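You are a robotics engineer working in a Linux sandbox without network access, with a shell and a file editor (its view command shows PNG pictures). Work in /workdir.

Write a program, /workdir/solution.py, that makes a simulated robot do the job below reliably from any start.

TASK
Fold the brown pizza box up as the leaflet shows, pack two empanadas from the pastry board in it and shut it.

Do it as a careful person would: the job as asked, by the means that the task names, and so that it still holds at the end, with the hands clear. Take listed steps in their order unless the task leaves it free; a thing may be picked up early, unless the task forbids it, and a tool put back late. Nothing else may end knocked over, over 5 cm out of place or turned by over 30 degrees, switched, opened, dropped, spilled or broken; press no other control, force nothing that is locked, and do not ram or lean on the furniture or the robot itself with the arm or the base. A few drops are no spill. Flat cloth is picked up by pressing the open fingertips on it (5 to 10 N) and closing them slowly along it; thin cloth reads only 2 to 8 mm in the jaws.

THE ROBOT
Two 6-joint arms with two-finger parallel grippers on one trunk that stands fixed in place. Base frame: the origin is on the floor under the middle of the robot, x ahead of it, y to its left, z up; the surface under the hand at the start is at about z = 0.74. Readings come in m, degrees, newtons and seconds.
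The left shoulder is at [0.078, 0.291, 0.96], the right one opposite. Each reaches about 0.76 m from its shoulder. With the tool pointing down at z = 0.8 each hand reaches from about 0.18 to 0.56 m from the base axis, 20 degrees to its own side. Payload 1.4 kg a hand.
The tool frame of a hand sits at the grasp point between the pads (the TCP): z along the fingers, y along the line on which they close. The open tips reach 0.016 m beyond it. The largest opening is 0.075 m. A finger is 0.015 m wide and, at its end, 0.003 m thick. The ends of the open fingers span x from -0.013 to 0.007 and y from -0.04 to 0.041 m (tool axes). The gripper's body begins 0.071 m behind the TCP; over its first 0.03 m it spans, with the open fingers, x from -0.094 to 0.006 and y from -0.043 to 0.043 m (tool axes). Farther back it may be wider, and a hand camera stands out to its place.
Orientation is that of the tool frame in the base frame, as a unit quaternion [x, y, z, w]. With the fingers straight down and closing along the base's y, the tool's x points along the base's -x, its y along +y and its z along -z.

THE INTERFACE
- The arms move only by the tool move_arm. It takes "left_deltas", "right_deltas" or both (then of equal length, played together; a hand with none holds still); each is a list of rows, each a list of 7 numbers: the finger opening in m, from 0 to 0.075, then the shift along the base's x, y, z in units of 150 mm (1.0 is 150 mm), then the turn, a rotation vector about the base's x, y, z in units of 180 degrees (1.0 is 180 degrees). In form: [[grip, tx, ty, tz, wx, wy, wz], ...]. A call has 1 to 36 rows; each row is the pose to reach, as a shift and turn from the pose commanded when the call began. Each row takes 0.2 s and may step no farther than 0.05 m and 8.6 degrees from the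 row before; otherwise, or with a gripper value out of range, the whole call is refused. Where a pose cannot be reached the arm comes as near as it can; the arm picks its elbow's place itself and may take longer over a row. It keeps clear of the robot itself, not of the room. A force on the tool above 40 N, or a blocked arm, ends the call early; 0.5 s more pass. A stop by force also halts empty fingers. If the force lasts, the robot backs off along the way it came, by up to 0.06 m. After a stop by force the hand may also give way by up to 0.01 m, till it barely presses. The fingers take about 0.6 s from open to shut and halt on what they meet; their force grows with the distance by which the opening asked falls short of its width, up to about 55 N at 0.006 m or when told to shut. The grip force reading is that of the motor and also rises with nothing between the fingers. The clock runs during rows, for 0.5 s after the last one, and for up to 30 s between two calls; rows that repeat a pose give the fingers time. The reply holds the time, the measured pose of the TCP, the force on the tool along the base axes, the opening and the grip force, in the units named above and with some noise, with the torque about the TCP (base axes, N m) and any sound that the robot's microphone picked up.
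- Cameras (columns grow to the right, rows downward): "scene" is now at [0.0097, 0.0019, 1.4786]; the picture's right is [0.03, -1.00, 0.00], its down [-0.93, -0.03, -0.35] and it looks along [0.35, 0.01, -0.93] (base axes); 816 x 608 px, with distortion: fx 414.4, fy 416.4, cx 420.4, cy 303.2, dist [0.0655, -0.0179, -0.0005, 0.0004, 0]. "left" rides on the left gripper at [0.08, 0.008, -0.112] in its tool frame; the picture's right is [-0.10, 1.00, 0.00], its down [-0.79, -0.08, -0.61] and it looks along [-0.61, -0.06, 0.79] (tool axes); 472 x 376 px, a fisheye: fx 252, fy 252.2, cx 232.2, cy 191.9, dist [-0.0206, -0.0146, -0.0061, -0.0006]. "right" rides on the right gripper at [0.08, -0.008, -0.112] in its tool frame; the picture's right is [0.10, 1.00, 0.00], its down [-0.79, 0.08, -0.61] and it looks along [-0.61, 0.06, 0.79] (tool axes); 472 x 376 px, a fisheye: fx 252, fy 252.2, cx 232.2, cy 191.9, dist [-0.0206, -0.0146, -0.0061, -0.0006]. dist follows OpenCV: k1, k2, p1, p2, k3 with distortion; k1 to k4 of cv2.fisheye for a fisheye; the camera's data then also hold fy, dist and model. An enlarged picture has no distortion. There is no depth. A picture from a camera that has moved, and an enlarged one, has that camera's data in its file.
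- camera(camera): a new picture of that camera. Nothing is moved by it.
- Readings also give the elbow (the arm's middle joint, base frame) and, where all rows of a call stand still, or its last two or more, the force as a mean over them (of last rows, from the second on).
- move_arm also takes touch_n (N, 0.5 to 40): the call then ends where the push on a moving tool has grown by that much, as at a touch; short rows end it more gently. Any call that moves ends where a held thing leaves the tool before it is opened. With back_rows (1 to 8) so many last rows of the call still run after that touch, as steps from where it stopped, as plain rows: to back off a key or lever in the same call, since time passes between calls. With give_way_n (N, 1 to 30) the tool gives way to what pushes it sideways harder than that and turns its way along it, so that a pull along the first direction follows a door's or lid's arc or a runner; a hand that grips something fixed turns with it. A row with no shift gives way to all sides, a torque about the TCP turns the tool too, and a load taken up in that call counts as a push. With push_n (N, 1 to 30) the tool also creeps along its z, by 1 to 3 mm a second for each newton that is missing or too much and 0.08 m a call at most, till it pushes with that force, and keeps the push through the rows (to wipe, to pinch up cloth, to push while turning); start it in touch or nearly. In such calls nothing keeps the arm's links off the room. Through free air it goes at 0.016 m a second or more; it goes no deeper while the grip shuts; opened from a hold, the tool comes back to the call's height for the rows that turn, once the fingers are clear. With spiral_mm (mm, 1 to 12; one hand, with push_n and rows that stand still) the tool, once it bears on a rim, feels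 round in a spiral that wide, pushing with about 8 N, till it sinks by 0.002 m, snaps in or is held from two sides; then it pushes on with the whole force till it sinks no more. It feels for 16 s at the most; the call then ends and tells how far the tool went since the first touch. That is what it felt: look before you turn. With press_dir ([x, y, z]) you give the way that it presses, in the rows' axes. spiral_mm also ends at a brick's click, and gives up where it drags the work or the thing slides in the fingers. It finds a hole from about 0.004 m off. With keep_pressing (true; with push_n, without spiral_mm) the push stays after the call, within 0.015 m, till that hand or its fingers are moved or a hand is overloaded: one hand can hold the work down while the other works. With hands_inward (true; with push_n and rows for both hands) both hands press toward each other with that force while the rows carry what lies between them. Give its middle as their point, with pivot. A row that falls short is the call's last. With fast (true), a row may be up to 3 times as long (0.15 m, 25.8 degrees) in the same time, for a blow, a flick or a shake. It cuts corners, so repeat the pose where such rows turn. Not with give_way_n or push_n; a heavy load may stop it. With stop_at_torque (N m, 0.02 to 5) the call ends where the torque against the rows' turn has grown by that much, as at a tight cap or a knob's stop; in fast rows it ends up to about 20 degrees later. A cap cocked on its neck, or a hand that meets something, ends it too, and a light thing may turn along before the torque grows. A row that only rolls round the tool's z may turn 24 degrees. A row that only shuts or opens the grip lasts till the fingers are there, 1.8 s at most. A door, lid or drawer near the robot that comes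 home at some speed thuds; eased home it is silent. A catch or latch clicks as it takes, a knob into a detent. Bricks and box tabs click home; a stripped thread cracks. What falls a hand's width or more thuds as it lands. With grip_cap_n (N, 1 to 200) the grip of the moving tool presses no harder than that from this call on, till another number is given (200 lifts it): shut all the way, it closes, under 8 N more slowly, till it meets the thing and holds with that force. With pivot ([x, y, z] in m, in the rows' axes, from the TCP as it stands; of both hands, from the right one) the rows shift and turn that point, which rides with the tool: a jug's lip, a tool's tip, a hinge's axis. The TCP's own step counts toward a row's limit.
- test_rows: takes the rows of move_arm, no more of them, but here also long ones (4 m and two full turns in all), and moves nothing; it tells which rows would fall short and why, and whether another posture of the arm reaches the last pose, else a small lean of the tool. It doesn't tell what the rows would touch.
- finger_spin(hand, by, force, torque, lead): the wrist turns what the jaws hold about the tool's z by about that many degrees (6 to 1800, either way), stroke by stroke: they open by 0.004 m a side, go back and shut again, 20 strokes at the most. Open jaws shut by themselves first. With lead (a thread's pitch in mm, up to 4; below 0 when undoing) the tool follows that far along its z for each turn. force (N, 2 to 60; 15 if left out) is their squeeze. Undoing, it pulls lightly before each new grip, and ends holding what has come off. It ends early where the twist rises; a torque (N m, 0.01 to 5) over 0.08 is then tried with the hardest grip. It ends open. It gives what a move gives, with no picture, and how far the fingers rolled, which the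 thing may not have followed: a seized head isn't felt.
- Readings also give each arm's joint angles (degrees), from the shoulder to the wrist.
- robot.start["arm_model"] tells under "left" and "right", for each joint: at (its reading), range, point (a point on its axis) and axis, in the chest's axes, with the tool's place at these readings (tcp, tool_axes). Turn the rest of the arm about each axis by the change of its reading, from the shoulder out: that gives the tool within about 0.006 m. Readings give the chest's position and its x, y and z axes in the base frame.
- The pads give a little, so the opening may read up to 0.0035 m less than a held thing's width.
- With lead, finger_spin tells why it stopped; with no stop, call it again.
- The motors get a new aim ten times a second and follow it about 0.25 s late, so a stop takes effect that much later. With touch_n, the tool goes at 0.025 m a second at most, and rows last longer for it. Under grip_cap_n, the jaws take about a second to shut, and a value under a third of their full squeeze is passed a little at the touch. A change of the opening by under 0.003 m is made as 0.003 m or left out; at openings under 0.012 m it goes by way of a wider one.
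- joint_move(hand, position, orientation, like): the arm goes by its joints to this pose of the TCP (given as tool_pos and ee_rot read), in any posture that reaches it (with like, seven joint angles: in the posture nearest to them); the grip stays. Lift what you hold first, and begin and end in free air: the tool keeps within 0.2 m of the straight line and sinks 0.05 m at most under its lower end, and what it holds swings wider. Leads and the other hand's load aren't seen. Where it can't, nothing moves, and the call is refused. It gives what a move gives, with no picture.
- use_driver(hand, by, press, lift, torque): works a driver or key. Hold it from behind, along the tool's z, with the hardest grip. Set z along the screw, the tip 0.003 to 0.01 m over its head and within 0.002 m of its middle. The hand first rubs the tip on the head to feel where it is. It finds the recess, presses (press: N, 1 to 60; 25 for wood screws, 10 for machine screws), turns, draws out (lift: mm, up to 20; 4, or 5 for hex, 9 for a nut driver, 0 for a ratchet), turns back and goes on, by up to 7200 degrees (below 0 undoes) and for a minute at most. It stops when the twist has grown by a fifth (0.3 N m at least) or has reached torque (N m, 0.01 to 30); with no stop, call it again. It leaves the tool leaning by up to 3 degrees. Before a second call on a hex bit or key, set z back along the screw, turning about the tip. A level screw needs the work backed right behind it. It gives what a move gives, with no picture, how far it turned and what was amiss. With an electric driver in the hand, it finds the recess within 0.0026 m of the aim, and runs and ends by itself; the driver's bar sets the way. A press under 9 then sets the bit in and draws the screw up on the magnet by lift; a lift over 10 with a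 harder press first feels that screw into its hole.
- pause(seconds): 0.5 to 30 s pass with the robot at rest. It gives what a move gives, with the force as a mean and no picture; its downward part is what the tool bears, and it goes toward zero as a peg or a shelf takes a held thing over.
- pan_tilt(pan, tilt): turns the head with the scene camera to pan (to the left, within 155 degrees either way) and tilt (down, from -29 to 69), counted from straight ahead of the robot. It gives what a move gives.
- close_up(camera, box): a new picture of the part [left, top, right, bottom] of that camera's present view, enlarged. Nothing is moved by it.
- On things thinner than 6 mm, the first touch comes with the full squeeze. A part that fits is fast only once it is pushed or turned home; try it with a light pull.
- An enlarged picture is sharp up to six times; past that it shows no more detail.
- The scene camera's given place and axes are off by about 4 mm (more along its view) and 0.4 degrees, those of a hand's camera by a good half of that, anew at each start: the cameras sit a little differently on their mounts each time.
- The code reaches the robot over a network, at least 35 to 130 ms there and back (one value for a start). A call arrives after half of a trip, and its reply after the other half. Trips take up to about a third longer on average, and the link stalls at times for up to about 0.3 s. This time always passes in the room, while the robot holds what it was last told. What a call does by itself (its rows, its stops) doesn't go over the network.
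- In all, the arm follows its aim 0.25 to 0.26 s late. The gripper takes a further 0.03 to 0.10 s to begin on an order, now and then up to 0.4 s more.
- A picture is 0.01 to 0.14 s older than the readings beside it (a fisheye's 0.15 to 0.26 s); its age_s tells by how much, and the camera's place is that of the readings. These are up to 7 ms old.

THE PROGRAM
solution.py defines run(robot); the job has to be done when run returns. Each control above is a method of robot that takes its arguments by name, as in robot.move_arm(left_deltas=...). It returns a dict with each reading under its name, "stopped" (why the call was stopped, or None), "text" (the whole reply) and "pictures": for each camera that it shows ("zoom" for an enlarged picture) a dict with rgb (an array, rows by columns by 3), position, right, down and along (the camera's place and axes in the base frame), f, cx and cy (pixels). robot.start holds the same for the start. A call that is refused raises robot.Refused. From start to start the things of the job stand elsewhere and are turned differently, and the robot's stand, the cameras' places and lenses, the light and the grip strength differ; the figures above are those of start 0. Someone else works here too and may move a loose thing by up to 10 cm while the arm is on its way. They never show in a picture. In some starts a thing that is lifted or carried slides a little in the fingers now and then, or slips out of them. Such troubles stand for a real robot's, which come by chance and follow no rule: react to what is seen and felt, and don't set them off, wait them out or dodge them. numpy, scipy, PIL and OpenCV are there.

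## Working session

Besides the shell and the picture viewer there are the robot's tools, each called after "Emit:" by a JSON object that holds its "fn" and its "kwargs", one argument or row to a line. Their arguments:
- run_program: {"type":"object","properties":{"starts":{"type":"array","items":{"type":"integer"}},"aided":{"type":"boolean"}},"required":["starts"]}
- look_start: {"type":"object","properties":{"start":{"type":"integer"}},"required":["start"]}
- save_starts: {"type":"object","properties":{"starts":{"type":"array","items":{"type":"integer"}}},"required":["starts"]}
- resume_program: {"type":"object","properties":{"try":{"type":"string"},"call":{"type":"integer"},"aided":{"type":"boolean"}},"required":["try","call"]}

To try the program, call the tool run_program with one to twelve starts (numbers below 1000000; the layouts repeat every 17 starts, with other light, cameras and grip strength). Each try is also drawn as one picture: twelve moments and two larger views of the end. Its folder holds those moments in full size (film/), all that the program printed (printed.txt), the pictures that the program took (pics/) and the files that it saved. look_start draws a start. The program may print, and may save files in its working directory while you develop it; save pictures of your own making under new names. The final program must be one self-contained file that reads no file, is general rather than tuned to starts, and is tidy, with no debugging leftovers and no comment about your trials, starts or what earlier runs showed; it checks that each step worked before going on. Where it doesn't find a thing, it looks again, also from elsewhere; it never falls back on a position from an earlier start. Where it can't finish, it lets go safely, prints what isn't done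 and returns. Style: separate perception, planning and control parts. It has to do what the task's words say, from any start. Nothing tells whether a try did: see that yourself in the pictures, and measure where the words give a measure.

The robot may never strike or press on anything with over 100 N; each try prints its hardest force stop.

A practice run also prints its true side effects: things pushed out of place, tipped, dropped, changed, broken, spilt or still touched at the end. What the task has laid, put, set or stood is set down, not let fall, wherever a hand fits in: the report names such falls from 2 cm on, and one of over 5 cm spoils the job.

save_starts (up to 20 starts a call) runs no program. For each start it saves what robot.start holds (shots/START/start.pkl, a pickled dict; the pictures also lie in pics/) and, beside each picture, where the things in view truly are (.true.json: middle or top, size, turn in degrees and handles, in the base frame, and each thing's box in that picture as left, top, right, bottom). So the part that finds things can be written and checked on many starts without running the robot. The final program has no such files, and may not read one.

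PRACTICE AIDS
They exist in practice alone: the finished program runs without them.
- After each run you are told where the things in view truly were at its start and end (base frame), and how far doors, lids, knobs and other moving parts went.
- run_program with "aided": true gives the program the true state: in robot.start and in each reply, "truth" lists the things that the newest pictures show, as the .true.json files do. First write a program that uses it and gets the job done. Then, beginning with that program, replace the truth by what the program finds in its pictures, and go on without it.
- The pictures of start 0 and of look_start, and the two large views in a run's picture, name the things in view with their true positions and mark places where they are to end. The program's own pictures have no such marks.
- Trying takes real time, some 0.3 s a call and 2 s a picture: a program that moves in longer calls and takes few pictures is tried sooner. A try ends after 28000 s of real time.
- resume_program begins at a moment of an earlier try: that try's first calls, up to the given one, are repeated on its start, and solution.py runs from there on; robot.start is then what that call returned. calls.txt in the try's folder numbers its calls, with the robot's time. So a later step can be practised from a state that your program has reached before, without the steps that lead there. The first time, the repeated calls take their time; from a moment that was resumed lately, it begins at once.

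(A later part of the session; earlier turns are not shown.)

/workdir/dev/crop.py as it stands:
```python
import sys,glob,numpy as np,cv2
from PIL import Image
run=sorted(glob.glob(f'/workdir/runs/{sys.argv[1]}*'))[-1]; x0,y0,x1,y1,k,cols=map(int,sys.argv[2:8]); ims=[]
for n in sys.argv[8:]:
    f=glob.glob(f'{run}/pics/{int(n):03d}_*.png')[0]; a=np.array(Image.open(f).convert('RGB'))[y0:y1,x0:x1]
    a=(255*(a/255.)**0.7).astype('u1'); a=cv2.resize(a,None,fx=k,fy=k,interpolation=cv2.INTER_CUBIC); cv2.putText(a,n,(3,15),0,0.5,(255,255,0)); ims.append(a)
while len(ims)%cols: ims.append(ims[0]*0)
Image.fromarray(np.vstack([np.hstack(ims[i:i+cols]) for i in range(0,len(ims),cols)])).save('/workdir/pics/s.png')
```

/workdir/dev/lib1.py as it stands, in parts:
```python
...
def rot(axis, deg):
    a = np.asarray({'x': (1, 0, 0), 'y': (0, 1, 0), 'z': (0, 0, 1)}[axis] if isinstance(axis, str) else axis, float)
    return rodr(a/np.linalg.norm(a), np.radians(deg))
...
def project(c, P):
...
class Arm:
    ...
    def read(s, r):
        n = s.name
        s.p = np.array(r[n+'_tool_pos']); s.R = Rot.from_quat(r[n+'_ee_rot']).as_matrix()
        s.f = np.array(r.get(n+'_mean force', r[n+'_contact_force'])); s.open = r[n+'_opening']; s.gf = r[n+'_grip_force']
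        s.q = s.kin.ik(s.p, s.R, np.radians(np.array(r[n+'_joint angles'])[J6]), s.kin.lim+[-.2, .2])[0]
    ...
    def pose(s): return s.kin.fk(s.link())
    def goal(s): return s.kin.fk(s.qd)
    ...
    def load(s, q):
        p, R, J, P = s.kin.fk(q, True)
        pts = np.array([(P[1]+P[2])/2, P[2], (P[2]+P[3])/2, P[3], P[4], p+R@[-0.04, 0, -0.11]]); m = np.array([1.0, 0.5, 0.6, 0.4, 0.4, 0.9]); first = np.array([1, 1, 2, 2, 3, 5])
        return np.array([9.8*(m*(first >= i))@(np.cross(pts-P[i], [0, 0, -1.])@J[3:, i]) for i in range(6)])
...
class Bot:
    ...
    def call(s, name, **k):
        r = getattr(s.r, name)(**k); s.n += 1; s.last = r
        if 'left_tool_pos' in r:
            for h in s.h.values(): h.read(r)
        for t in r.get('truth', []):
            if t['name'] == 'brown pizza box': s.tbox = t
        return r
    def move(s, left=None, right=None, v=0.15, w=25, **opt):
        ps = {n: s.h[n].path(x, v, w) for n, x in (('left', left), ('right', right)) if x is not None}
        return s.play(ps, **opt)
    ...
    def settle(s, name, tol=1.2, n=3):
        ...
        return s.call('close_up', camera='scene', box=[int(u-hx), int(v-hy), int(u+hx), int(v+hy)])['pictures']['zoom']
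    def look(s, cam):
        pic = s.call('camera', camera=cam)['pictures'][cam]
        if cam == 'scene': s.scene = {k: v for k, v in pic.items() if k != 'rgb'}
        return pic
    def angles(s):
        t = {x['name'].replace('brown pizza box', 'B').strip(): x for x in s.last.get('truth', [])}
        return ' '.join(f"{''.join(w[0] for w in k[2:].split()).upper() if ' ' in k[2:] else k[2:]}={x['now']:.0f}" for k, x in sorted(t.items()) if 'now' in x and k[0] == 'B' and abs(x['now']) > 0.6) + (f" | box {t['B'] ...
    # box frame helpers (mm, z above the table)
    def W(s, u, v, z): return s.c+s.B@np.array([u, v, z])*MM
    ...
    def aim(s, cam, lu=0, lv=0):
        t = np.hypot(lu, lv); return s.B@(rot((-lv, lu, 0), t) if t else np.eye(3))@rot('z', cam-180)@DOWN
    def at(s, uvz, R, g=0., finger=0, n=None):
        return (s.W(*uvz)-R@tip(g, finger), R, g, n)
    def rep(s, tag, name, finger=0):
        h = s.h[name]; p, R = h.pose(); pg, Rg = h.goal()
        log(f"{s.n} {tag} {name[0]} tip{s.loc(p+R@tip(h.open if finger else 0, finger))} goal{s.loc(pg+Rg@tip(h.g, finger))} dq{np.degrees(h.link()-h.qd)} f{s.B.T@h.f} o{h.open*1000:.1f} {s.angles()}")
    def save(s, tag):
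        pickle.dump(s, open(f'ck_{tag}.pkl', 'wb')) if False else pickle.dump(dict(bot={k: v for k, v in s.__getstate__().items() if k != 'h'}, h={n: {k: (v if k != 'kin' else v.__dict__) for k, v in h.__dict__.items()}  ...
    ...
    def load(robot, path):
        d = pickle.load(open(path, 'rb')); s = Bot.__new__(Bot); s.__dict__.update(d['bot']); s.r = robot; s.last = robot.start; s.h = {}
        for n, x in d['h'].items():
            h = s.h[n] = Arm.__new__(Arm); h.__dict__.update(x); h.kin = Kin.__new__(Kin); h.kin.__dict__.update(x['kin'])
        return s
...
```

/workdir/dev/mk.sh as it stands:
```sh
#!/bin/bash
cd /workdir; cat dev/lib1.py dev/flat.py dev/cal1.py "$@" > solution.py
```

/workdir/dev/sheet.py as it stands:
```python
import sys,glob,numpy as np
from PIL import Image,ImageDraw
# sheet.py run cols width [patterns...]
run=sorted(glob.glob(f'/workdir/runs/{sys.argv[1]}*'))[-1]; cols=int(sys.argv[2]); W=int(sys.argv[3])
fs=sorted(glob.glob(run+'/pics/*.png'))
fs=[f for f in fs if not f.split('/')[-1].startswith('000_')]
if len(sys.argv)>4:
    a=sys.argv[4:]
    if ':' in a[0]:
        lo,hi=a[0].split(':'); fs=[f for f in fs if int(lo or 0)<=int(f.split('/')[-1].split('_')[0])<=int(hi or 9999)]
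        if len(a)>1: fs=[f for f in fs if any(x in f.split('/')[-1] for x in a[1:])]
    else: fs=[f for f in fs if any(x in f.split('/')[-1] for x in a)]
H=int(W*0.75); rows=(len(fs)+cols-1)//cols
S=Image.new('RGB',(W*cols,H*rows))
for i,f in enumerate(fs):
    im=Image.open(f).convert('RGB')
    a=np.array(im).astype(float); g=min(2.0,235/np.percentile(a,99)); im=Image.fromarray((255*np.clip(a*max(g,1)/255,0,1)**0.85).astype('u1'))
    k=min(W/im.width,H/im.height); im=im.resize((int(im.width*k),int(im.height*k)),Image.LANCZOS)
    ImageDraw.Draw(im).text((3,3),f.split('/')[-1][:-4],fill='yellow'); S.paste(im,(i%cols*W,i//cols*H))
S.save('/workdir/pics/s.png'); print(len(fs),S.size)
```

View /workdir/runs/010_start16/film.png

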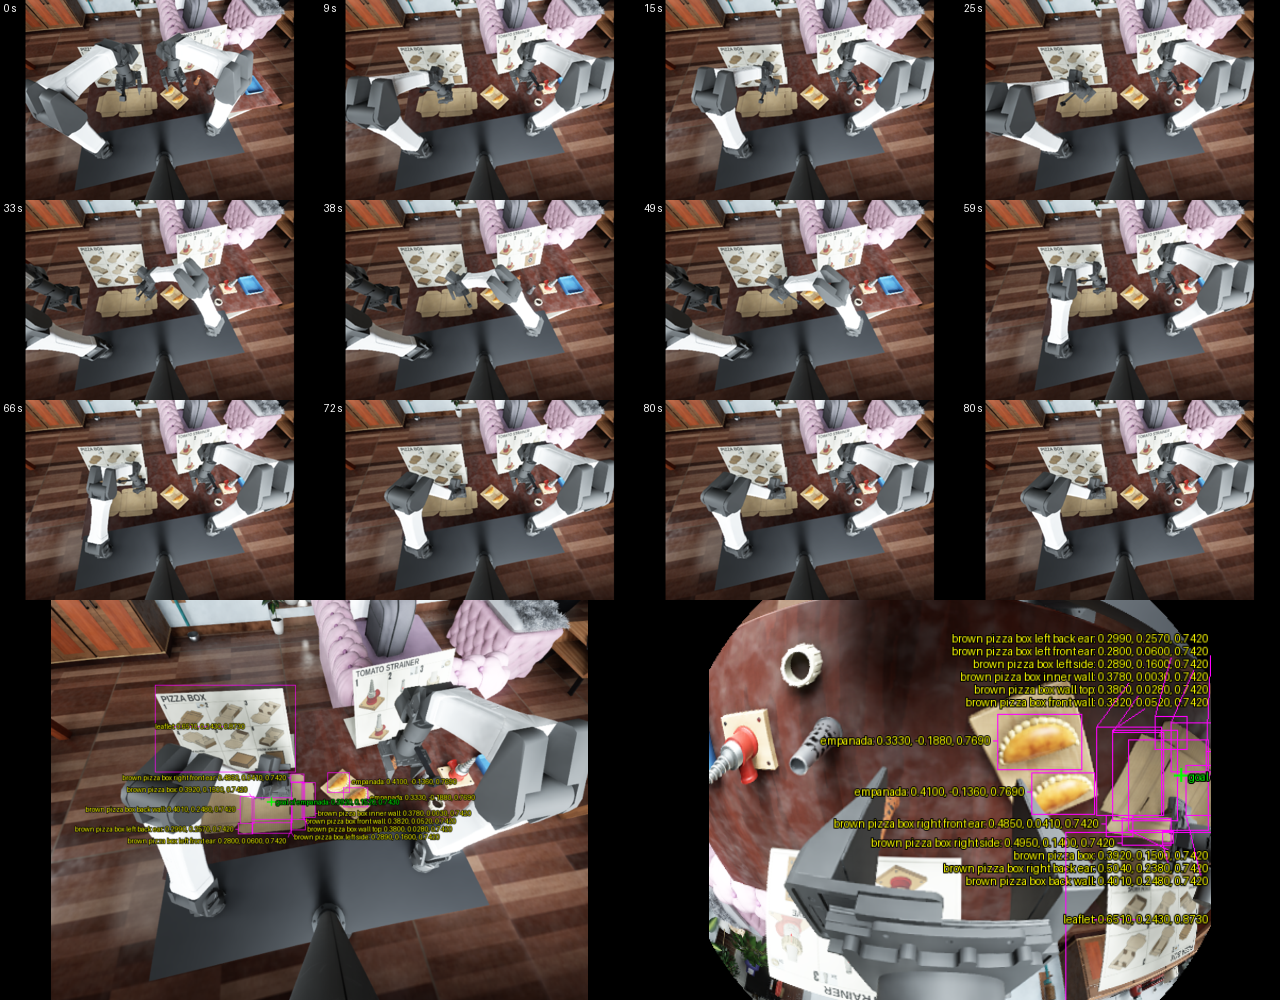

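View /workdir/pics/leaf2.png

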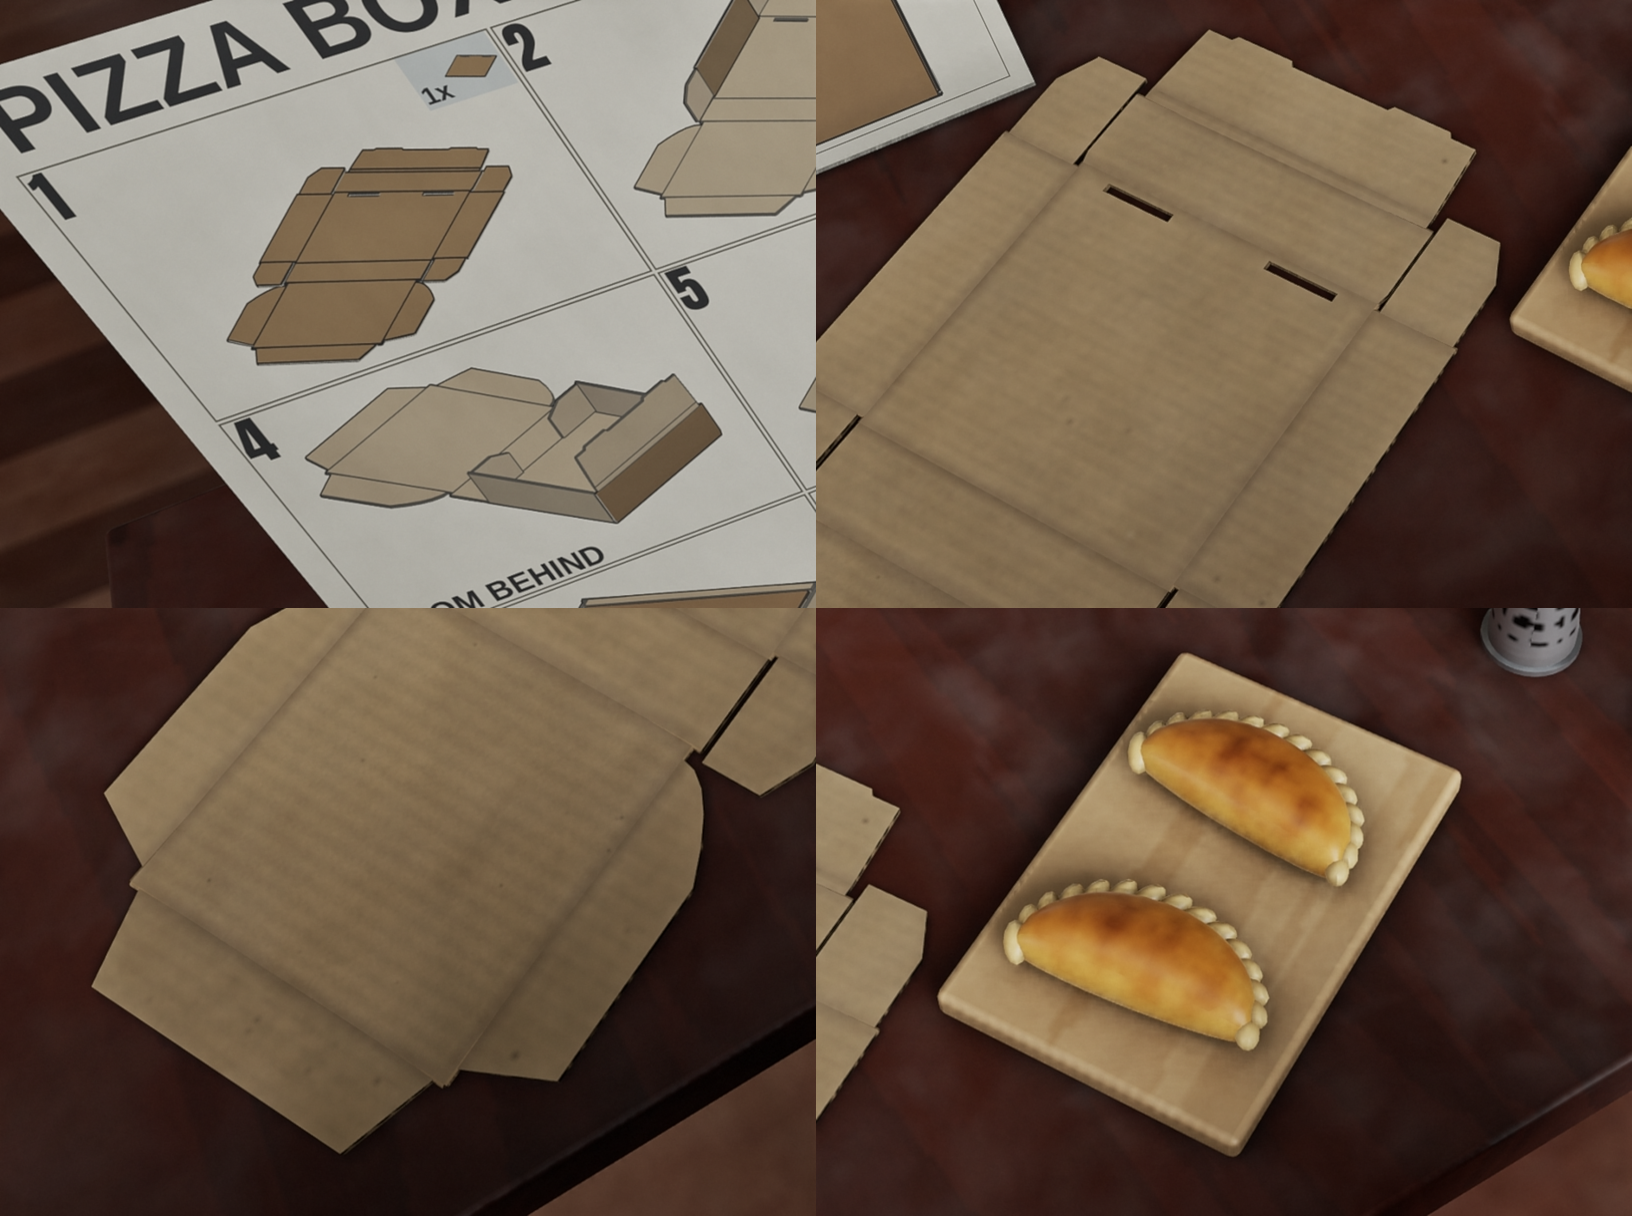

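```bash
cd /workdir; python3 dev/sheet.py 010 4 400
```

```text
7 (1600, 600)
```

View /workdir/pics/s.png

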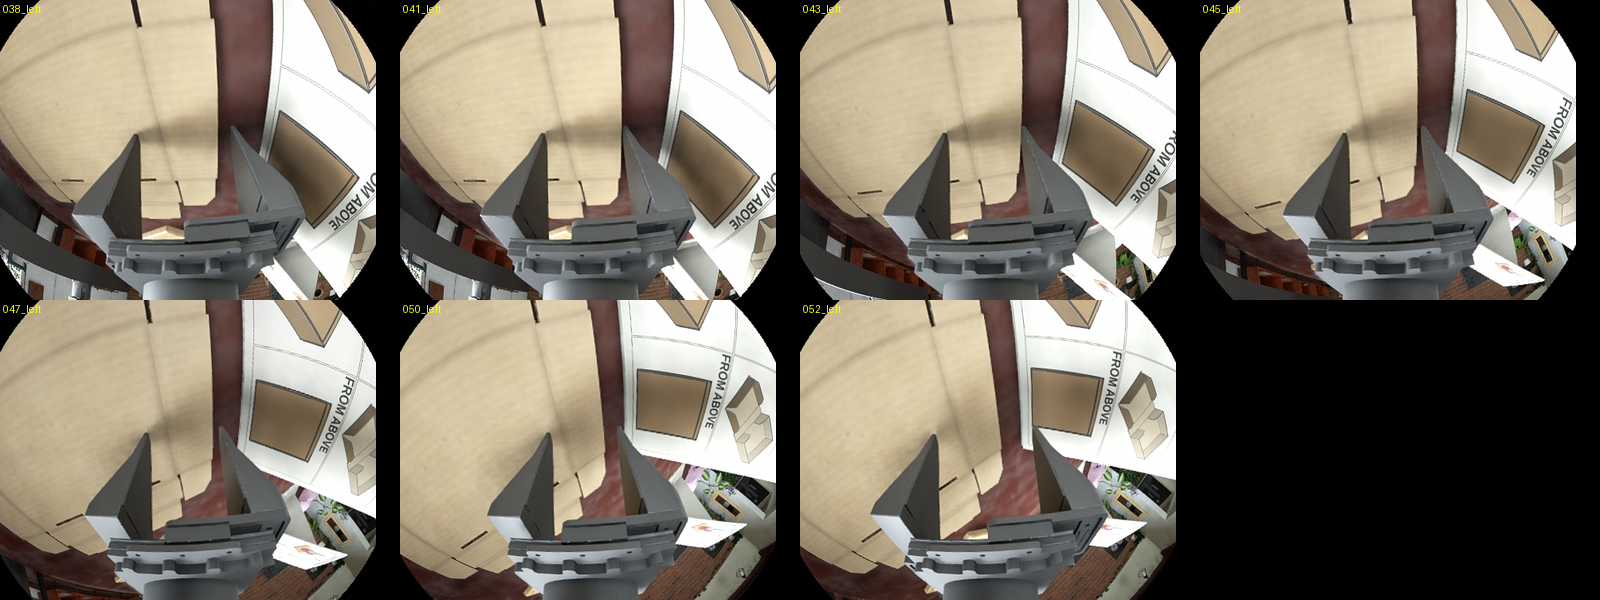

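```bash
cd /workdir; cat > dev/e6.py <<'EOF'
def run(robot):
    b=Bot.load(robot,'/workdir/runs/009_start16/ck_cal.pkl')
    R0=b.aim(90,0,10); fB=1 if (b.B.T@R0[:,1])[0]>0 else -1
    a=26; g=0.075; v=-10; z=-4
    def tilt(t): return b.B@rot('y',-t)@b.B.T@R0
    b.move(left=[b.at((81.5-a,v,60),tilt(-3),g,-fB),b.at((81.5-a,v,10),tilt(-3),g,-fB)]); b.settle('left'); b.rep('settled','left',-fB)
    b.move(left=[b.at((81.5-a,v,z),tilt(-3),g,-fB)],v=0.03); b.rep('down','left',-fB); b.rep('down','left',fB); b.look('left')
    g=0.056; a=19
    b.move(left=[b.at((81.5-a,v,z),tilt(-3),g,-fB,5),(None,None,None,2)]); b.look('left'); b.rep('shut','left',-fB); b.rep('shut','left',fB)
    b.save('shut')
    for ph,a in ((10,14),(20,10),(35,7),(50,5)):
        x=a+41*np.cos(np.radians(ph)); zz=41*np.sin(np.radians(ph)); g=np.hypot(x,zz)*MM-0.003
        b.move(left=[b.at((81.5-a,v,z),tilt(np.degrees(np.arctan2(zz-2,x))*0.85),g,-fB,4)]); b.look('left'); b.rep(f'A{ph}','left',-fB); b.rep(f'B{ph}','left',fB)
    b.save('up')
    b.move(left=[b.at((81.5-a-8,v,8),b.h['left'].goal()[1],0.075,-fB,5)]); b.look('left'); b.rep(f'rel','left',-fB)
    b.call('pause',seconds=5); b.rep('5s','left',-fB)
EOF
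dev/mk.sh dev/e6.py; python3 dev/dry.py 16
```

```text
dry ok 16 calls 16 s
```

Emit:
{"fn": "resume_program", "kwargs": {
  "try": "runs/009_start16",
  "call": 23,
  "aided": true
}}

```text
start 16: the program ran to its end; ended at 80 s after 18 calls; force stops 0; side effects: empanada box is still touched; picture: runs/011_start16/film.png
truly, at the start (base frame, m): brown pizza box middle [0.387, 0.152, 0.741], turned -6.0 degrees; empanada middle [0.333, -0.188, 0.769], turned 117.0 degrees; brown pizza box inside top [0.387, 0.153, 0.743], turned -6.0 degrees; empanada middle [0.41, -0.136, 0.769], turned 129.0 degrees; pastry board middle [0.372, -0.162, 0.747], turned 124.0 degrees; brown pizza box left side middle [0.285, 0.163, 0.741], turned to 0.0 degrees (shut 90.0, open 0.0); brown pizza box left front ear middle [0.274, 0.063, 0.741], turned to -0.0 degrees (shut 90.0, open 0.0); brown pizza box front wall middle [0.377, 0.054, 0.741], turned to -0.0 degrees (shut 90.0, open 0.0); brown pizza box wall top middle [0.374, 0.029, 0.741], turned to -0.0 degrees (shut 90.0, open 0.0); brown pizza box inner wall middle [0.372, 0.005, 0.741], turned to 0.0 degrees (shut 90.0, open 0.0); brown pizza box left back ear middle [0.295, 0.26, 0.741], turned to 0.0 degrees (shut 90.0, open 0.0); brown pizza box back wall middle [0.398, 0.249, 0.741], turned to -0.0 degrees (shut 90.0, open 0.0); brown pizza box right side middle [0.49, 0.141, 0.741], turned to 0.0 degrees (shut 90.0, open 0.0); brown pizza box right front ear middle [0.479, 0.041, 0.741], turned to -0.0 degrees (shut 90.0, open 0.0); brown pizza box right back ear middle [0.5, 0.238, 0.741], turned to 0.0 degrees (shut 90.0, open 0.0); brown pizza box left lid wing middle [0.315,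 0.354, 0.741], turned to 0.0 degrees (shut 90.0, open 0.0)
truly, at the end (base frame, m): brown pizza box middle [0.391, 0.15, 0.742], turned -6.0 degrees; empanada middle [0.333, -0.188, 0.769], turned 117.0 degrees; brown pizza box inside top [0.391, 0.152, 0.743], turned -6.0 degrees; empanada middle [0.41, -0.136, 0.769], turned 129.0 degrees; brown pizza box right side middle [0.494, 0.14, 0.742], turned to 0.0 degrees (shut 90.0, open 0.0); brown pizza box right front ear middle [0.484, 0.041, 0.742], turned to 0.0 degrees (shut 90.0, open 0.0); brown pizza box right back ear middle [0.503, 0.238, 0.742], turned to 0.0 degrees (shut 90.0, open 0.0); brown pizza box front wall middle [0.382, 0.053, 0.742], turned to 0.0 degrees (shut 90.0, open 0.0); brown pizza box back wall middle [0.401, 0.248, 0.741], turned to -0.0 degrees (shut 90.0, open 0.0); brown pizza box wall top middle [0.379, 0.028, 0.742], turned to 0.0 degrees (shut 90.0, open 0.0); brown pizza box inner wall middle [0.377, 0.003, 0.742], turned to -0.0 degrees (shut 90.0, open 0.0); brown pizza box left side middle [0.288, 0.16, 0.742], turned to 0.0 degrees (shut 90.0, open 0.0); leaflet middle [0.651, 0.243, 0.873], turned -94.0 degrees; brown pizza box right lid wing middle [0.503, 0.335, 0.742], turned to 0.0 degrees (shut 90.0, open 0.0); brown pizza box left front ear middle [0.279, 0.06, 0.742], turned to 0.0 degrees (shut 90.0, open 0.0); brown pizza box left back ear middle [0.298, 0.257, 0.742], turned to 0.0 degrees (shut 90.0, open 0.0)
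truly, parts that move: brown pizza box left side turns from 90 (shut) to 0 (open) degrees: 0 at the start, 0 to 0 on the way, 0 at the end; brown pizza box left front ear turns from 90 (shut) to 0 (open) degrees: -0 at the start, -0 to -0 on the way, 0 at the end; brown pizza box front wall turns from 90 (shut) to 0 (open) degrees: -0 at the start, -0 to -0 on the way, 0 at the end; brown pizza box wall top turns from 90 (shut) to 0 (open) degrees: -0 at the start, -0 to -0 on the way, 0 at the end; brown pizza box inner wall turns from 90 (shut) to 0 (open) degrees: 0 at the start, 0 to 0 on the way, -0 at the end; brown pizza box left back ear turns from 90 (shut) to 0 (open) degrees: 0 at the start, 0 to 0 on the way, 0 at the end; brown pizza box back wall turns from 90 (shut) to 0 (open) degrees: -0 at the start, -0 to -0 on the way, -0 at the end; brown pizza box right side turns from 90 (shut) to 0 (open) degrees: 0 at the start, 0 to 0.1 on the way, 0 at the end
```

```bash
cd /workdir; cat runs/011*/log.txt | cut -c1-200; ls runs/011*/pics | grep png | tr '\n' ' '; python3 dev/crop.py 011 130 100 330 230 3 3 $(ls runs/011*/pics | grep png | cut -c1-3 | head -6)
```

```text
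26 settled l tip[ 55.5 -10.   10.4] goal[ 55.5 -10.   10. ] dq[-0.1  0.2 -0.4  0.5 -0.2 -0.3] f[ 0.9 -0.7 -5.2] o75.2  | box [0.387, 0.152, 0.741] -6.0 tilt 0
27 down l tip[ 57.2 -10.8   5.2] goal[ 55.5 -10.   -4. ] dq[-0.  -0.8 -0.8  1.4 -0.2 -0.3] f[ 0.1 -0.7  7.5] o74.8  | box [0.387, 0.152, 0.741] -6.0 tilt 0
27 down l tip[131.9 -11.2   1.5] goal[130.4 -10.   -7.9] dq[-0.  -0.8 -0.8  1.4 -0.2 -0.3] f[ 0.1 -0.7  7.5] o74.8  | box [0.387, 0.152, 0.741] -6.0 tilt 0
30 shut l tip[ 69.4 -11.5   5.1] goal[ 62.5 -10.   -4. ] dq[-0.1 -1.1 -0.3 -0.  -0.2 -0.3] f[ 9.6 -1.  -0.4] o55.6  | box [0.388, 0.151, 0.741] -6.0 tilt 0
30 shut l tip[124.9 -11.7   3.5] goal[118.4 -10.   -6.9] dq[-0.1 -1.1 -0.3 -0.  -0.2 -0.3] f[ 9.6 -1.  -0.4] o55.6  | box [0.388, 0.151, 0.741] -6.0 tilt 0
CHECKPOINT shut call 30
32 A10 l tip[ 69.1 -11.5   5.1] goal[ 67.5 -10.   -4. ] dq[ 0.1 -0.5 -1.5  2.1  0.1  0.2] f[ 8.1 -1.2 -0.9] o52.8  | box [0.387, 0.151, 0.741] -6.0 tilt 0
32 B10 l tip[121.7 -11.4   9.2] goal[119.2 -10.    0.1] dq[ 0.1 -0.5 -1.5  2.1  0.1  0.2] f[ 8.1 -1.2 -0.9] o52.8  | box [0.387, 0.151, 0.741] -6.0 tilt 0
34 A20 l tip[ 71.1 -11.2   5.3] goal[ 71.5 -10.   -4. ] dq[ 0.2 -0.9 -1.   2.5  0.1  0.1] f[ 6.5 -1.   0.5] o46.8  | box [0.389, 0.151, 0.741] -6.0 tilt 0
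34 B20 l tip[117.  -11.3  14.4] goal[118.  -10.    5.7] dq[ 0.2 -0.9 -1.   2.5  0.1  0.1] f[ 6.5 -1.   0.5] o46.8  | box [0.389, 0.151, 0.741] -6.0 tilt 0
36 A35 l tip[ 79.8 -12.9   6.9] goal[ 74.5 -10.   -4. ] dq[ 0.1 -1.1 -1.   1.4  0.1  0.4] f[ 4.4 -0.4 -0.3] o43.6  | box [0.392, 0.15, 0.742] -6.0 tilt 0
36 B35 l tip[119.5 -12.6  24.9] goal[114.7 -10.   13.7] dq[ 0.1 -1.1 -1.   1.4  0.1  0.4] f[ 4.4 -0.4 -0.3] o43.6  | box [0.392, 0.15, 0.742] -6.0 tilt 0
38 A50 l tip[ 84.2 -14.3   7.3] goal[ 76.5 -10.   -4. ] dq[ 0.2 -1.2 -0.5  0.   0.2 -0.2] f[ 2.6 -1.4  0.1] o40.4  | box [0.393, 0.15, 0.742] -5.0 tilt 0
38 B50 l tip[115.9 -14.2  32.4] goal[109.7 -10.   20.7] dq[ 0.2 -1.2 -0.5  0.   0.2 -0.2] f[ 2.6 -1.4  0.1] o40.4  | box [0.393, 0.15, 0.742] -5.0 tilt 0
CHECKPOINT up call 38
40 rel l tip[ 68.  -10.6   7.1] goal[ 68.5 -10.    8. ] dq[ 0.   0.1  0.1 -0.1 -0.4 -0.7] f[-0.8 -1.2 -4.2] o75.2  | box [0.391, 0.15, 0.742] -6.0 tilt 0
41 5s l tip[ 67.5 -10.4   7. ] goal[ 68.5 -10.    8. ] dq[ 0.1  0.1 -0.   0.2 -0.3 -0.7] f[-1.2 -1.  -4.8] o75.2  | box [0.391, 0.15, 0.742] -6.0 tilt 0
038_left.png 041_left.png 043_left.png 045_left.png 048_left.png 050_left.png 052_left.png 
```

View /workdir/pics/s.png

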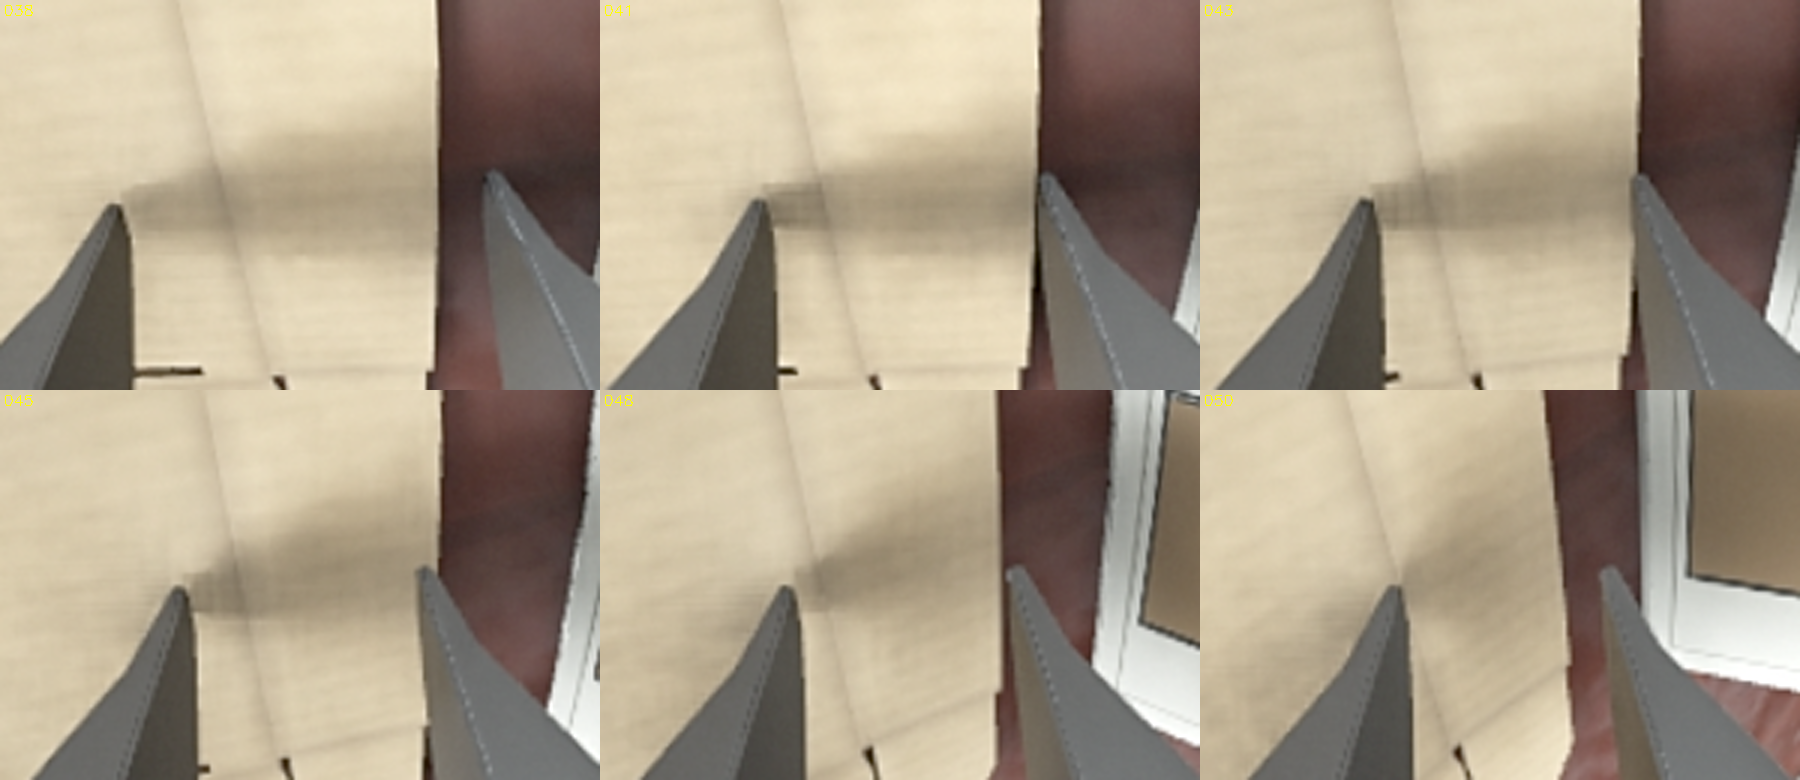

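```bash
cd /workdir
cat > dev/e7.py <<'EOF'
def run(robot):
    b=Bot.load(robot,'/workdir/runs/009_start16/ck_cal.pkl')
    RH=b.aim(150,0,25)
    R=b.aim(180,0,-30); fB=1 if (b.B.T@R[:,1])[1]<0 else -1; g=0.06; u=98
    b.move(left=[b.at((98,10,70),RH),b.at((98,10,10),RH)],right=[b.at((u,-135,80),R,g,fB),b.at((u,-135,8),R,g,fB)])
    b.settle('left'); b.settle('right')
    b.move(left=[b.at((98,10,-12),RH)],right=[b.at((u,-135,-2),R,g,fB)],v=0.03); b.rep('hold','left'); b.rep('down','right',fB); b.look('right')
    b.save('down')
    for v,z in ((-125,-2),(-115,-2),(-115,4),(-115,10),(-115,18),(-110,28),(-100,38),(-85,45),(-73,45)):
        b.move(right=[b.at((u,v,z),R,g,fB,3)]); b.look('right'); b.rep('push','right',fB)
    b.move(right=[b.at((u,-140,60),R,g,fB)]); b.look('right'); b.rep('rel','right',fB)
    b.call('pause',seconds=5); b.rep('5s','right',fB)
EOF
dev/mk.sh dev/e7.py; python3 dev/dry.py 16
```

```text
dry ok 24 calls 18 s
```

Emit:
{"fn": "resume_program", "kwargs": {
  "try": "runs/009_start16",
  "call": 23,
  "aided": true
}}

```text
start 16: the program ran to its end; ended at 86 s after 30 calls; force stops 0; side effects: empanada box right side is still touched; picture: runs/012_start16/film.png
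truly, at the start (base frame, m): brown pizza box middle [0.387, 0.152, 0.741], turned -6.0 degrees; empanada middle [0.333, -0.188, 0.769], turned 117.0 degrees; brown pizza box inside top [0.387, 0.153, 0.743], turned -6.0 degrees; empanada middle [0.41, -0.136, 0.769], turned 129.0 degrees; pastry board middle [0.372, -0.162, 0.747], turned 124.0 degrees; brown pizza box left side middle [0.285, 0.163, 0.741], turned to 0.0 degrees (shut 90.0, open 0.0); brown pizza box left front ear middle [0.274, 0.063, 0.741], turned to -0.0 degrees (shut 90.0, open 0.0); brown pizza box front wall middle [0.377, 0.054, 0.741], turned to -0.0 degrees (shut 90.0, open 0.0); brown pizza box wall top middle [0.374, 0.029, 0.741], turned to -0.0 degrees (shut 90.0, open 0.0); brown pizza box inner wall middle [0.372, 0.005, 0.741], turned to 0.0 degrees (shut 90.0, open 0.0); brown pizza box left back ear middle [0.295, 0.26, 0.741], turned to 0.0 degrees (shut 90.0, open 0.0); brown pizza box back wall middle [0.398, 0.249, 0.741], turned to -0.0 degrees (shut 90.0, open 0.0); brown pizza box right side middle [0.49, 0.141, 0.741], turned to 0.0 degrees (shut 90.0, open 0.0); brown pizza box right front ear middle [0.479, 0.041, 0.741], turned to -0.0 degrees (shut 90.0, open 0.0); brown pizza box right back ear middle [0.5, 0.238, 0.741], turned to 0.0 degrees (shut 90.0, open 0.0); brown pizza box left lid wing middle [0.315, 0.354, 0.741], turned to 0.0 degrees (shut 90.0, open 0.0)
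truly, at the end (base frame, m): brown pizza box middle [0.387, 0.152, 0.741], turned -6.0 degrees; empanada middle [0.333, -0.188, 0.769], turned 117.0 degrees; brown pizza box inside top [0.388, 0.153, 0.743], turned -6.0 degrees; empanada middle [0.41, -0.136, 0.769], turned 129.0 degrees; brown pizza box right side middle [0.49, 0.141, 0.741], turned to -0.0 degrees (shut 90.0, open 0.0); brown pizza box right back ear middle [0.5, 0.238, 0.742], turned to 0.0 degrees (shut 90.0, open 0.0); brown pizza box right front ear middle [0.479, 0.041, 0.742], turned to 0.0 degrees (shut 90.0, open 0.0); brown pizza box back wall middle [0.398, 0.249, 0.741], turned to 0.0 degrees (shut 90.0, open 0.0); brown pizza box wall top middle [0.374, 0.029, 0.742], turned to -0.0 degrees (shut 90.0, open 0.0); brown pizza box front wall middle [0.377, 0.054, 0.742], turned to -0.0 degrees (shut 90.0, open 0.0); brown pizza box inner wall middle [0.372, 0.005, 0.742], turned to -0.0 degrees (shut 90.0, open 0.0); brown pizza box right lid wing middle [0.501, 0.335, 0.741], turned to 0.0 degrees (shut 90.0, open 0.0); leaflet middle [0.651, 0.243, 0.873], turned -94.0 degrees; brown pizza box lid middle [0.408, 0.342, 0.742], turned to -0.0 degrees (shut 90.0, open 0.0); brown pizza box left side middle [0.285, 0.163, 0.742], turned to -0.0 degrees (shut 90.0, open 0.0); brown pizza box left front ear middle [0.274, 0.063, 0.742], turned to -0.0 degrees (shut 90.0, open 0.0)
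truly, parts that move: brown pizza box left side turns from 90 (shut) to 0 (open) degrees: 0 at the start, 0 to 0 on the way, -0 at the end; brown pizza box left front ear turns from 90 (shut) to 0 (open) degrees: -0 at the start, -0 to -0 on the way, -0 at the end; brown pizza box front wall turns from 90 (shut) to 0 (open) degrees: -0 at the start, -0 to -0 on the way, -0 at the end; brown pizza box wall top turns from 90 (shut) to 0 (open) degrees: -0 at the start, -0 to -0 on the way, -0 at the end; brown pizza box inner wall turns from 90 (shut) to 0 (open) degrees: 0 at the start, 0 to 0 on the way, -0 at the end; brown pizza box left back ear turns from 90 (shut) to 0 (open) degrees: 0 at the start, 0 to 0 on the way, 0 at the end; brown pizza box back wall turns from 90 (shut) to 0 (open) degrees: -0 at the start, -0 to -0 on the way, 0 at the end; brown pizza box right side turns from 90 (shut) to 0 (open) degrees: 0 at the start, 0 to 0 on the way, -0 at the end
```

```bash
cd /workdir; cat runs/012*/log.txt | cut -c1-170;  python3 dev/crop.py 012 100 60 380 260 2 3 $(ls runs/012*/pics | grep png | cut -c1-3 | head -9)
```

```text
31 hold l tip[99.3  9.1  4.9] goal[ 98.  10. -12.] dq[-0.2 -1.7 -0.7  2.2 -0.9 -0.2] f[1.3 0.5 7.3] o0.0  | box [0.387, 0.152, 0.741] -6.0 tilt 0
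31 down r tip[  98.3 -134.     2.8] goal[  98. -135.   -2.] dq[-0.1 -0.3 -0.4  0.7 -0.2  0.5] f[-0.  -0.6  2.6] o59.2  | box [0.387, 0.152, 0.741] -6.0 tilt 0
CHECKPOINT down call 32
34 push r tip[  97.7 -132.8    0.2] goal[  98. -125.   -2.] dq[-0.6 -0.6  0.5  1.2  0.4  0. ] f[-11.1 -10.1   3.1] o59.2  | box [0.387, 0.152, 0.741] -6.0 tilt 0
36 push r tip[  97.3 -132.     0.3] goal[  98. -115.   -2.] dq[-1.1 -0.9  0.7  2.8  1.1 -0.5] f[-11.3 -11.5   4.7] o59.2  | box [0.387, 0.152, 0.741] -6.0 tilt 0
38 push r tip[  98.1 -131.8    2.8] goal[  98. -115.    4.] dq[-0.8 -0.4  0.3  2.8  2.1 -0.5] f[-1.7 -5.2 -2.6] o59.2  | box [0.387, 0.152, 0.741] -6.0 tilt 0
40 push r tip[  94.1 -123.5    5.1] goal[  98. -115.   10.] dq[0.1 0.1 0.3 1.6 2.  0.1] f[ 0.3 -0.7 -4.5] o59.2  | box [0.387, 0.152, 0.741] -6.0 tilt 0
42 push r tip[  97.3 -119.8   13.9] goal[  98. -115.   18.] dq[0.2 0.1 0.2 0.6 1.9 0.1] f[ 0.5  0.6 -4. ] o59.2  | box [0.387, 0.152, 0.741] -6.0 tilt 0
44 push r tip[ 102.2 -112.8   25.3] goal[  98. -110.   28.] dq[ 0.   0.1 -0.  -0.2  1.8  0.1] f[-0.1 -1.4 -4.2] o59.2  | box [0.387, 0.152, 0.741] -6.0 tilt 0
46 push r tip[ 102.7 -101.1   39.2] goal[  98. -100.   38.] dq[ 0.  -0.5  0.3 -0.6  1.5  0.2] f[-11.4  -8.9  -0.1] o59.2  | box [0.387, 0.152, 0.741] -6.0 tilt 0
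48 push r tip[101.2 -85.9  45.2] goal[ 98. -85.  45.] dq[-0.  -0.5  0.9 -0.9  1.   0.1] f[-11.7  -9.9   0.9] o59.2  | box [0.387, 0.152, 0.741] -6.0 tilt 0
50 push r tip[101.2 -73.3  44.9] goal[ 98. -73.  45.] dq[-0.1 -0.5  0.9 -1.   0.7  0.3] f[-12.3  -9.8  -0.6] o59.2  | box [0.387, 0.152, 0.741] -6.0 tilt 0
52 rel r tip[  96.6 -139.7   59.7] goal[  98. -140.   60.] dq[ 0.1  0.6 -1.   1.2 -0.2 -0.3] f[10.8  7.7 -2.3] o59.2  | box [0.387, 0.152, 0.741] -6.0 tilt 0
53 5s r tip[  98.2 -139.    61.2] goal[  98. -140.   60.] dq[ 0.   0.5 -1.2  1.  -0.2 -0.4] f[11.   7.3 -1.3] o59.2  | box [0.387, 0.152, 0.741] -6.0 tilt 0
```

View /workdir/pics/s.png

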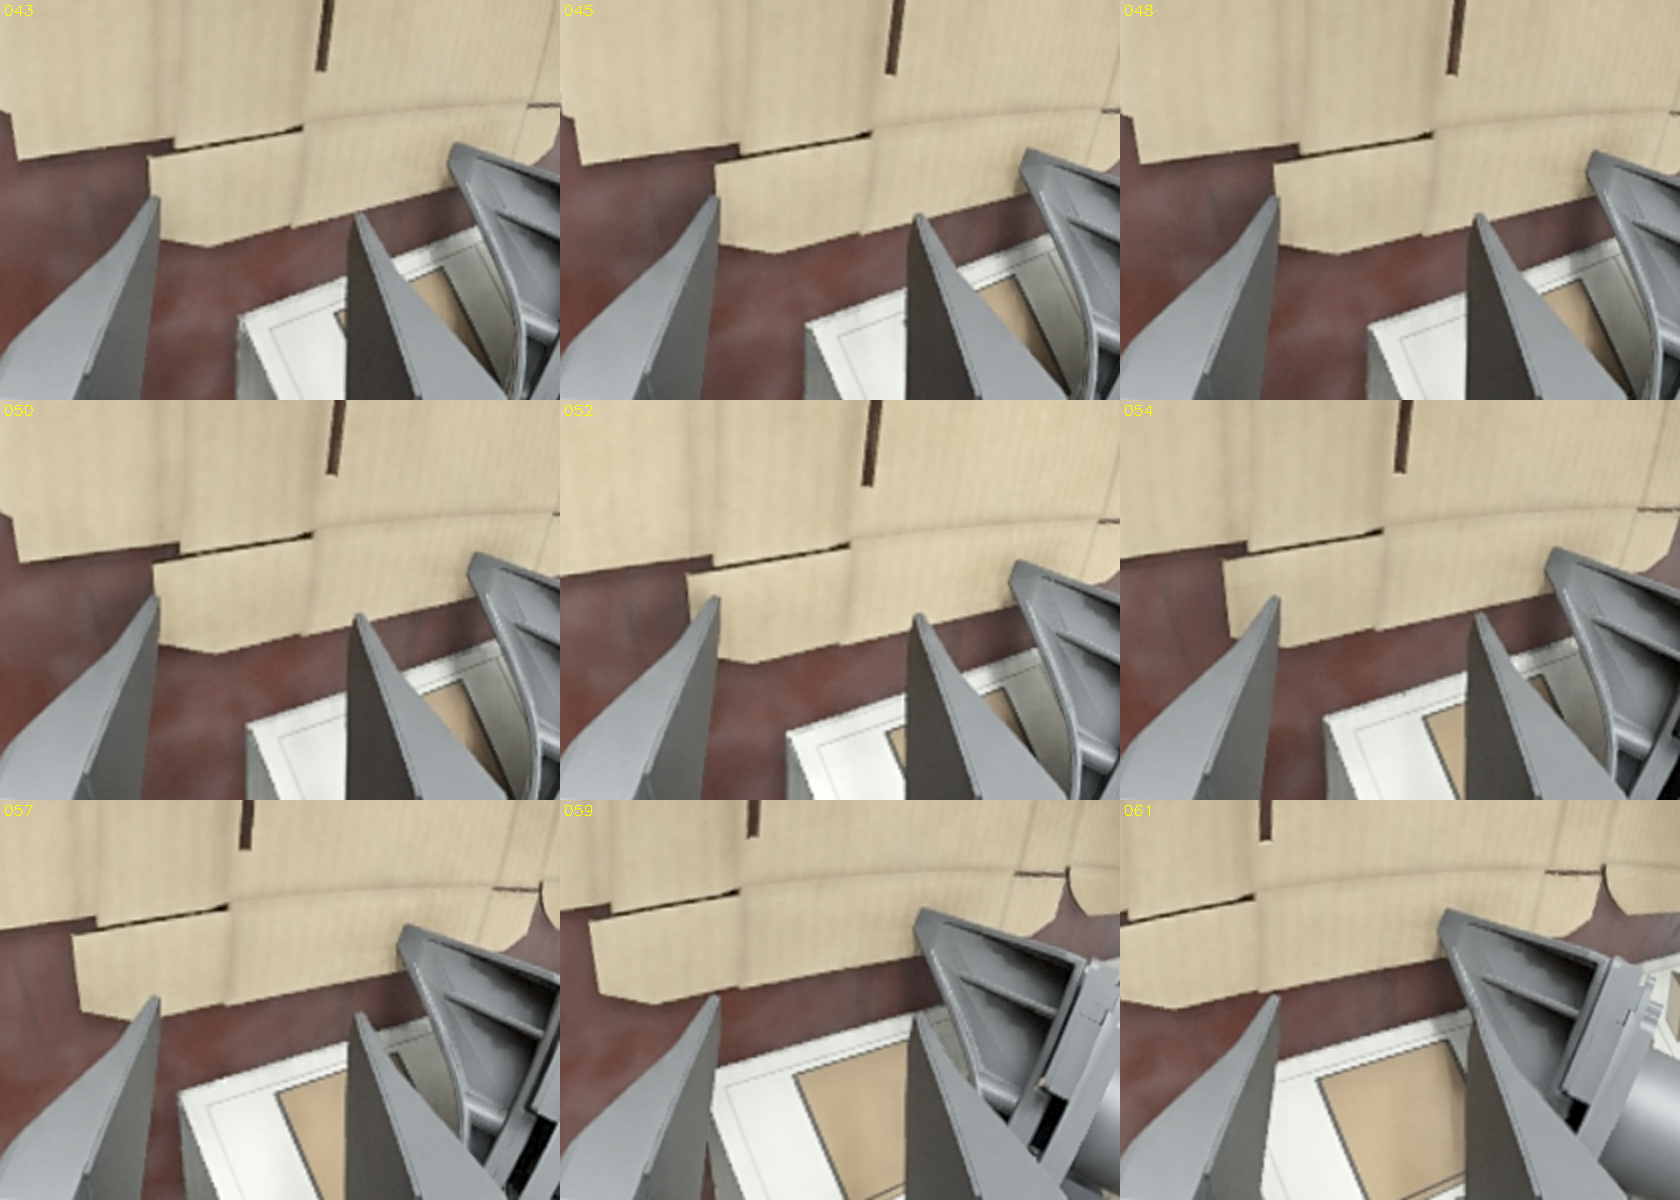

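```bash
cd /workdir; python3 - <<'EOF'
import re
s=open('dev/lib1.py').read()
s=s.replace("""    def look(s, cam):""","""    def hzoom(s, name, P, half=45):
        h = s.h[name]; p, R = h.pose(); sg = 1 if name == 'left' else -1
        A = np.array([[-0.10*sg, 1, 0], [-0.79, -0.08*sg, -0.61], [-0.61, -0.06*sg, 0.79]])@R.T
        c = dict(position=p+R@[0.08, 0.008*sg, -0.112], right=A[0], down=A[1], along=A[2], model='fisheye', f=252, cx=232, cy=190, dist=[-.0206, -.0146, -.0061, 0])
        u, v = project(c, np.asarray(P, float)); hx, hy = half, half*376/472
        u = np.clip(u, hx, 472-hx); v = np.clip(v, hy, 376-hy)
        return s.call('close_up', camera=name, box=[int(u-hx), int(v-hy), int(u+hx), int(v+hy)])['pictures']['zoom']
    def look(s, cam):""")
s=s.replace("""={x['now']:.0f}" for""","""={x['now']:.1f}" for""").replace("abs(x['now']) > 0.6","abs(x['now']) > 0.05")
open('dev/lib1.py','w').write(s)
EOF
cat > dev/e8.py <<'EOF'
def run(robot):
    b=Bot.load(robot,'/workdir/runs/009_start16/ck_cal.pkl')
    RH=b.aim(150,0,25)
    R=b.aim(180,0,-12); fB=1 if (b.B.T@R[:,1])[1]<0 else -1; g=0.04; u=98
    b.move(left=[b.at((98,30,70),RH),b.at((98,30,10),RH)],right=[b.at((u,-142,80),R,g,fB),b.at((u,-142,8),R,g,fB)])
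    b.settle('left'); b.settle('right')
    b.move(left=[b.at((98,30,-25),RH)],right=[b.at((u,-142,-4),R,g,fB)],v=0.03); b.rep('hold','left'); b.rep('down','right',fB); b.hzoom('right',b.W(u,-133,0))
    b.save('down')
    for v,z in ((-125,-3),(-100,-3),(-100,0),(-100,2),(-100,4),(-100,6),(-100,8),(-100,11),(-100,15),(-100,25)):
        b.move(right=[b.at((u,v,z),R,g,fB,4)]); b.hzoom('right',b.W(u,-130,0)); b.rep('push','right',fB)
    b.move(right=[b.at((u,-140,60),R,g,fB)]); b.look('right'); b.rep('rel','right',fB)
EOF
dev/mk.sh dev/e8.py; python3 dev/dry.py 16
```

```text
Traceback (most recent call last):
  File "/workdir/dev/dry.py", line 20, in <module>
    f=Fake(); G['run'](f); print('dry ok',f.n,'calls',round(f.t),'s')
              ~~~~~~~~^^^
  File "solution.py", line 272, in run
    b.move(left=[b.at((98,30,70),RH),b.at((98,30,10),RH)],right=[b.at((u,-142,80),R,g,fB),b.at((u,-142,8),R,g,fB)])
    ~~~~~~^^^^^^^^^^^^^^^^^^^^^^^^^^^^^^^^^^^^^^^^^^^^^^^^^^^^^^^^^^^^^^^^^^^^^^^^^^^^^^^^^^^^^^^^^^^^^^^^^^^^^^^^^
  File "solution.py", line 115, in move
    ps = {n: s.h[n].path(x, v, w) for n, x in (('left', left), ('right', right)) if x is not None}
             ~~~~~~~~~~~^^^^^^^^^
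  File "solution.py", line 82, in path
    q = s.solve(p+(p1-p)*t, rexp(rv*t)@R, q); out.append((q, g+(g1-g)*t))
  File "solution.py", line 70, in solve
    if not ok: raise Unreachable(f'{s.name} {p*1000} {np.degrees(q)}')
               ^^^^^^^^^^^^^^^^^^^^^^^^^^^^^^^^^^^^^^^^^^^^^^^^^^^^^^^
Unreachable: right [474.8  16.3 839.8] [31.4 77.  13.8 81.8 80.5 38. ]
```

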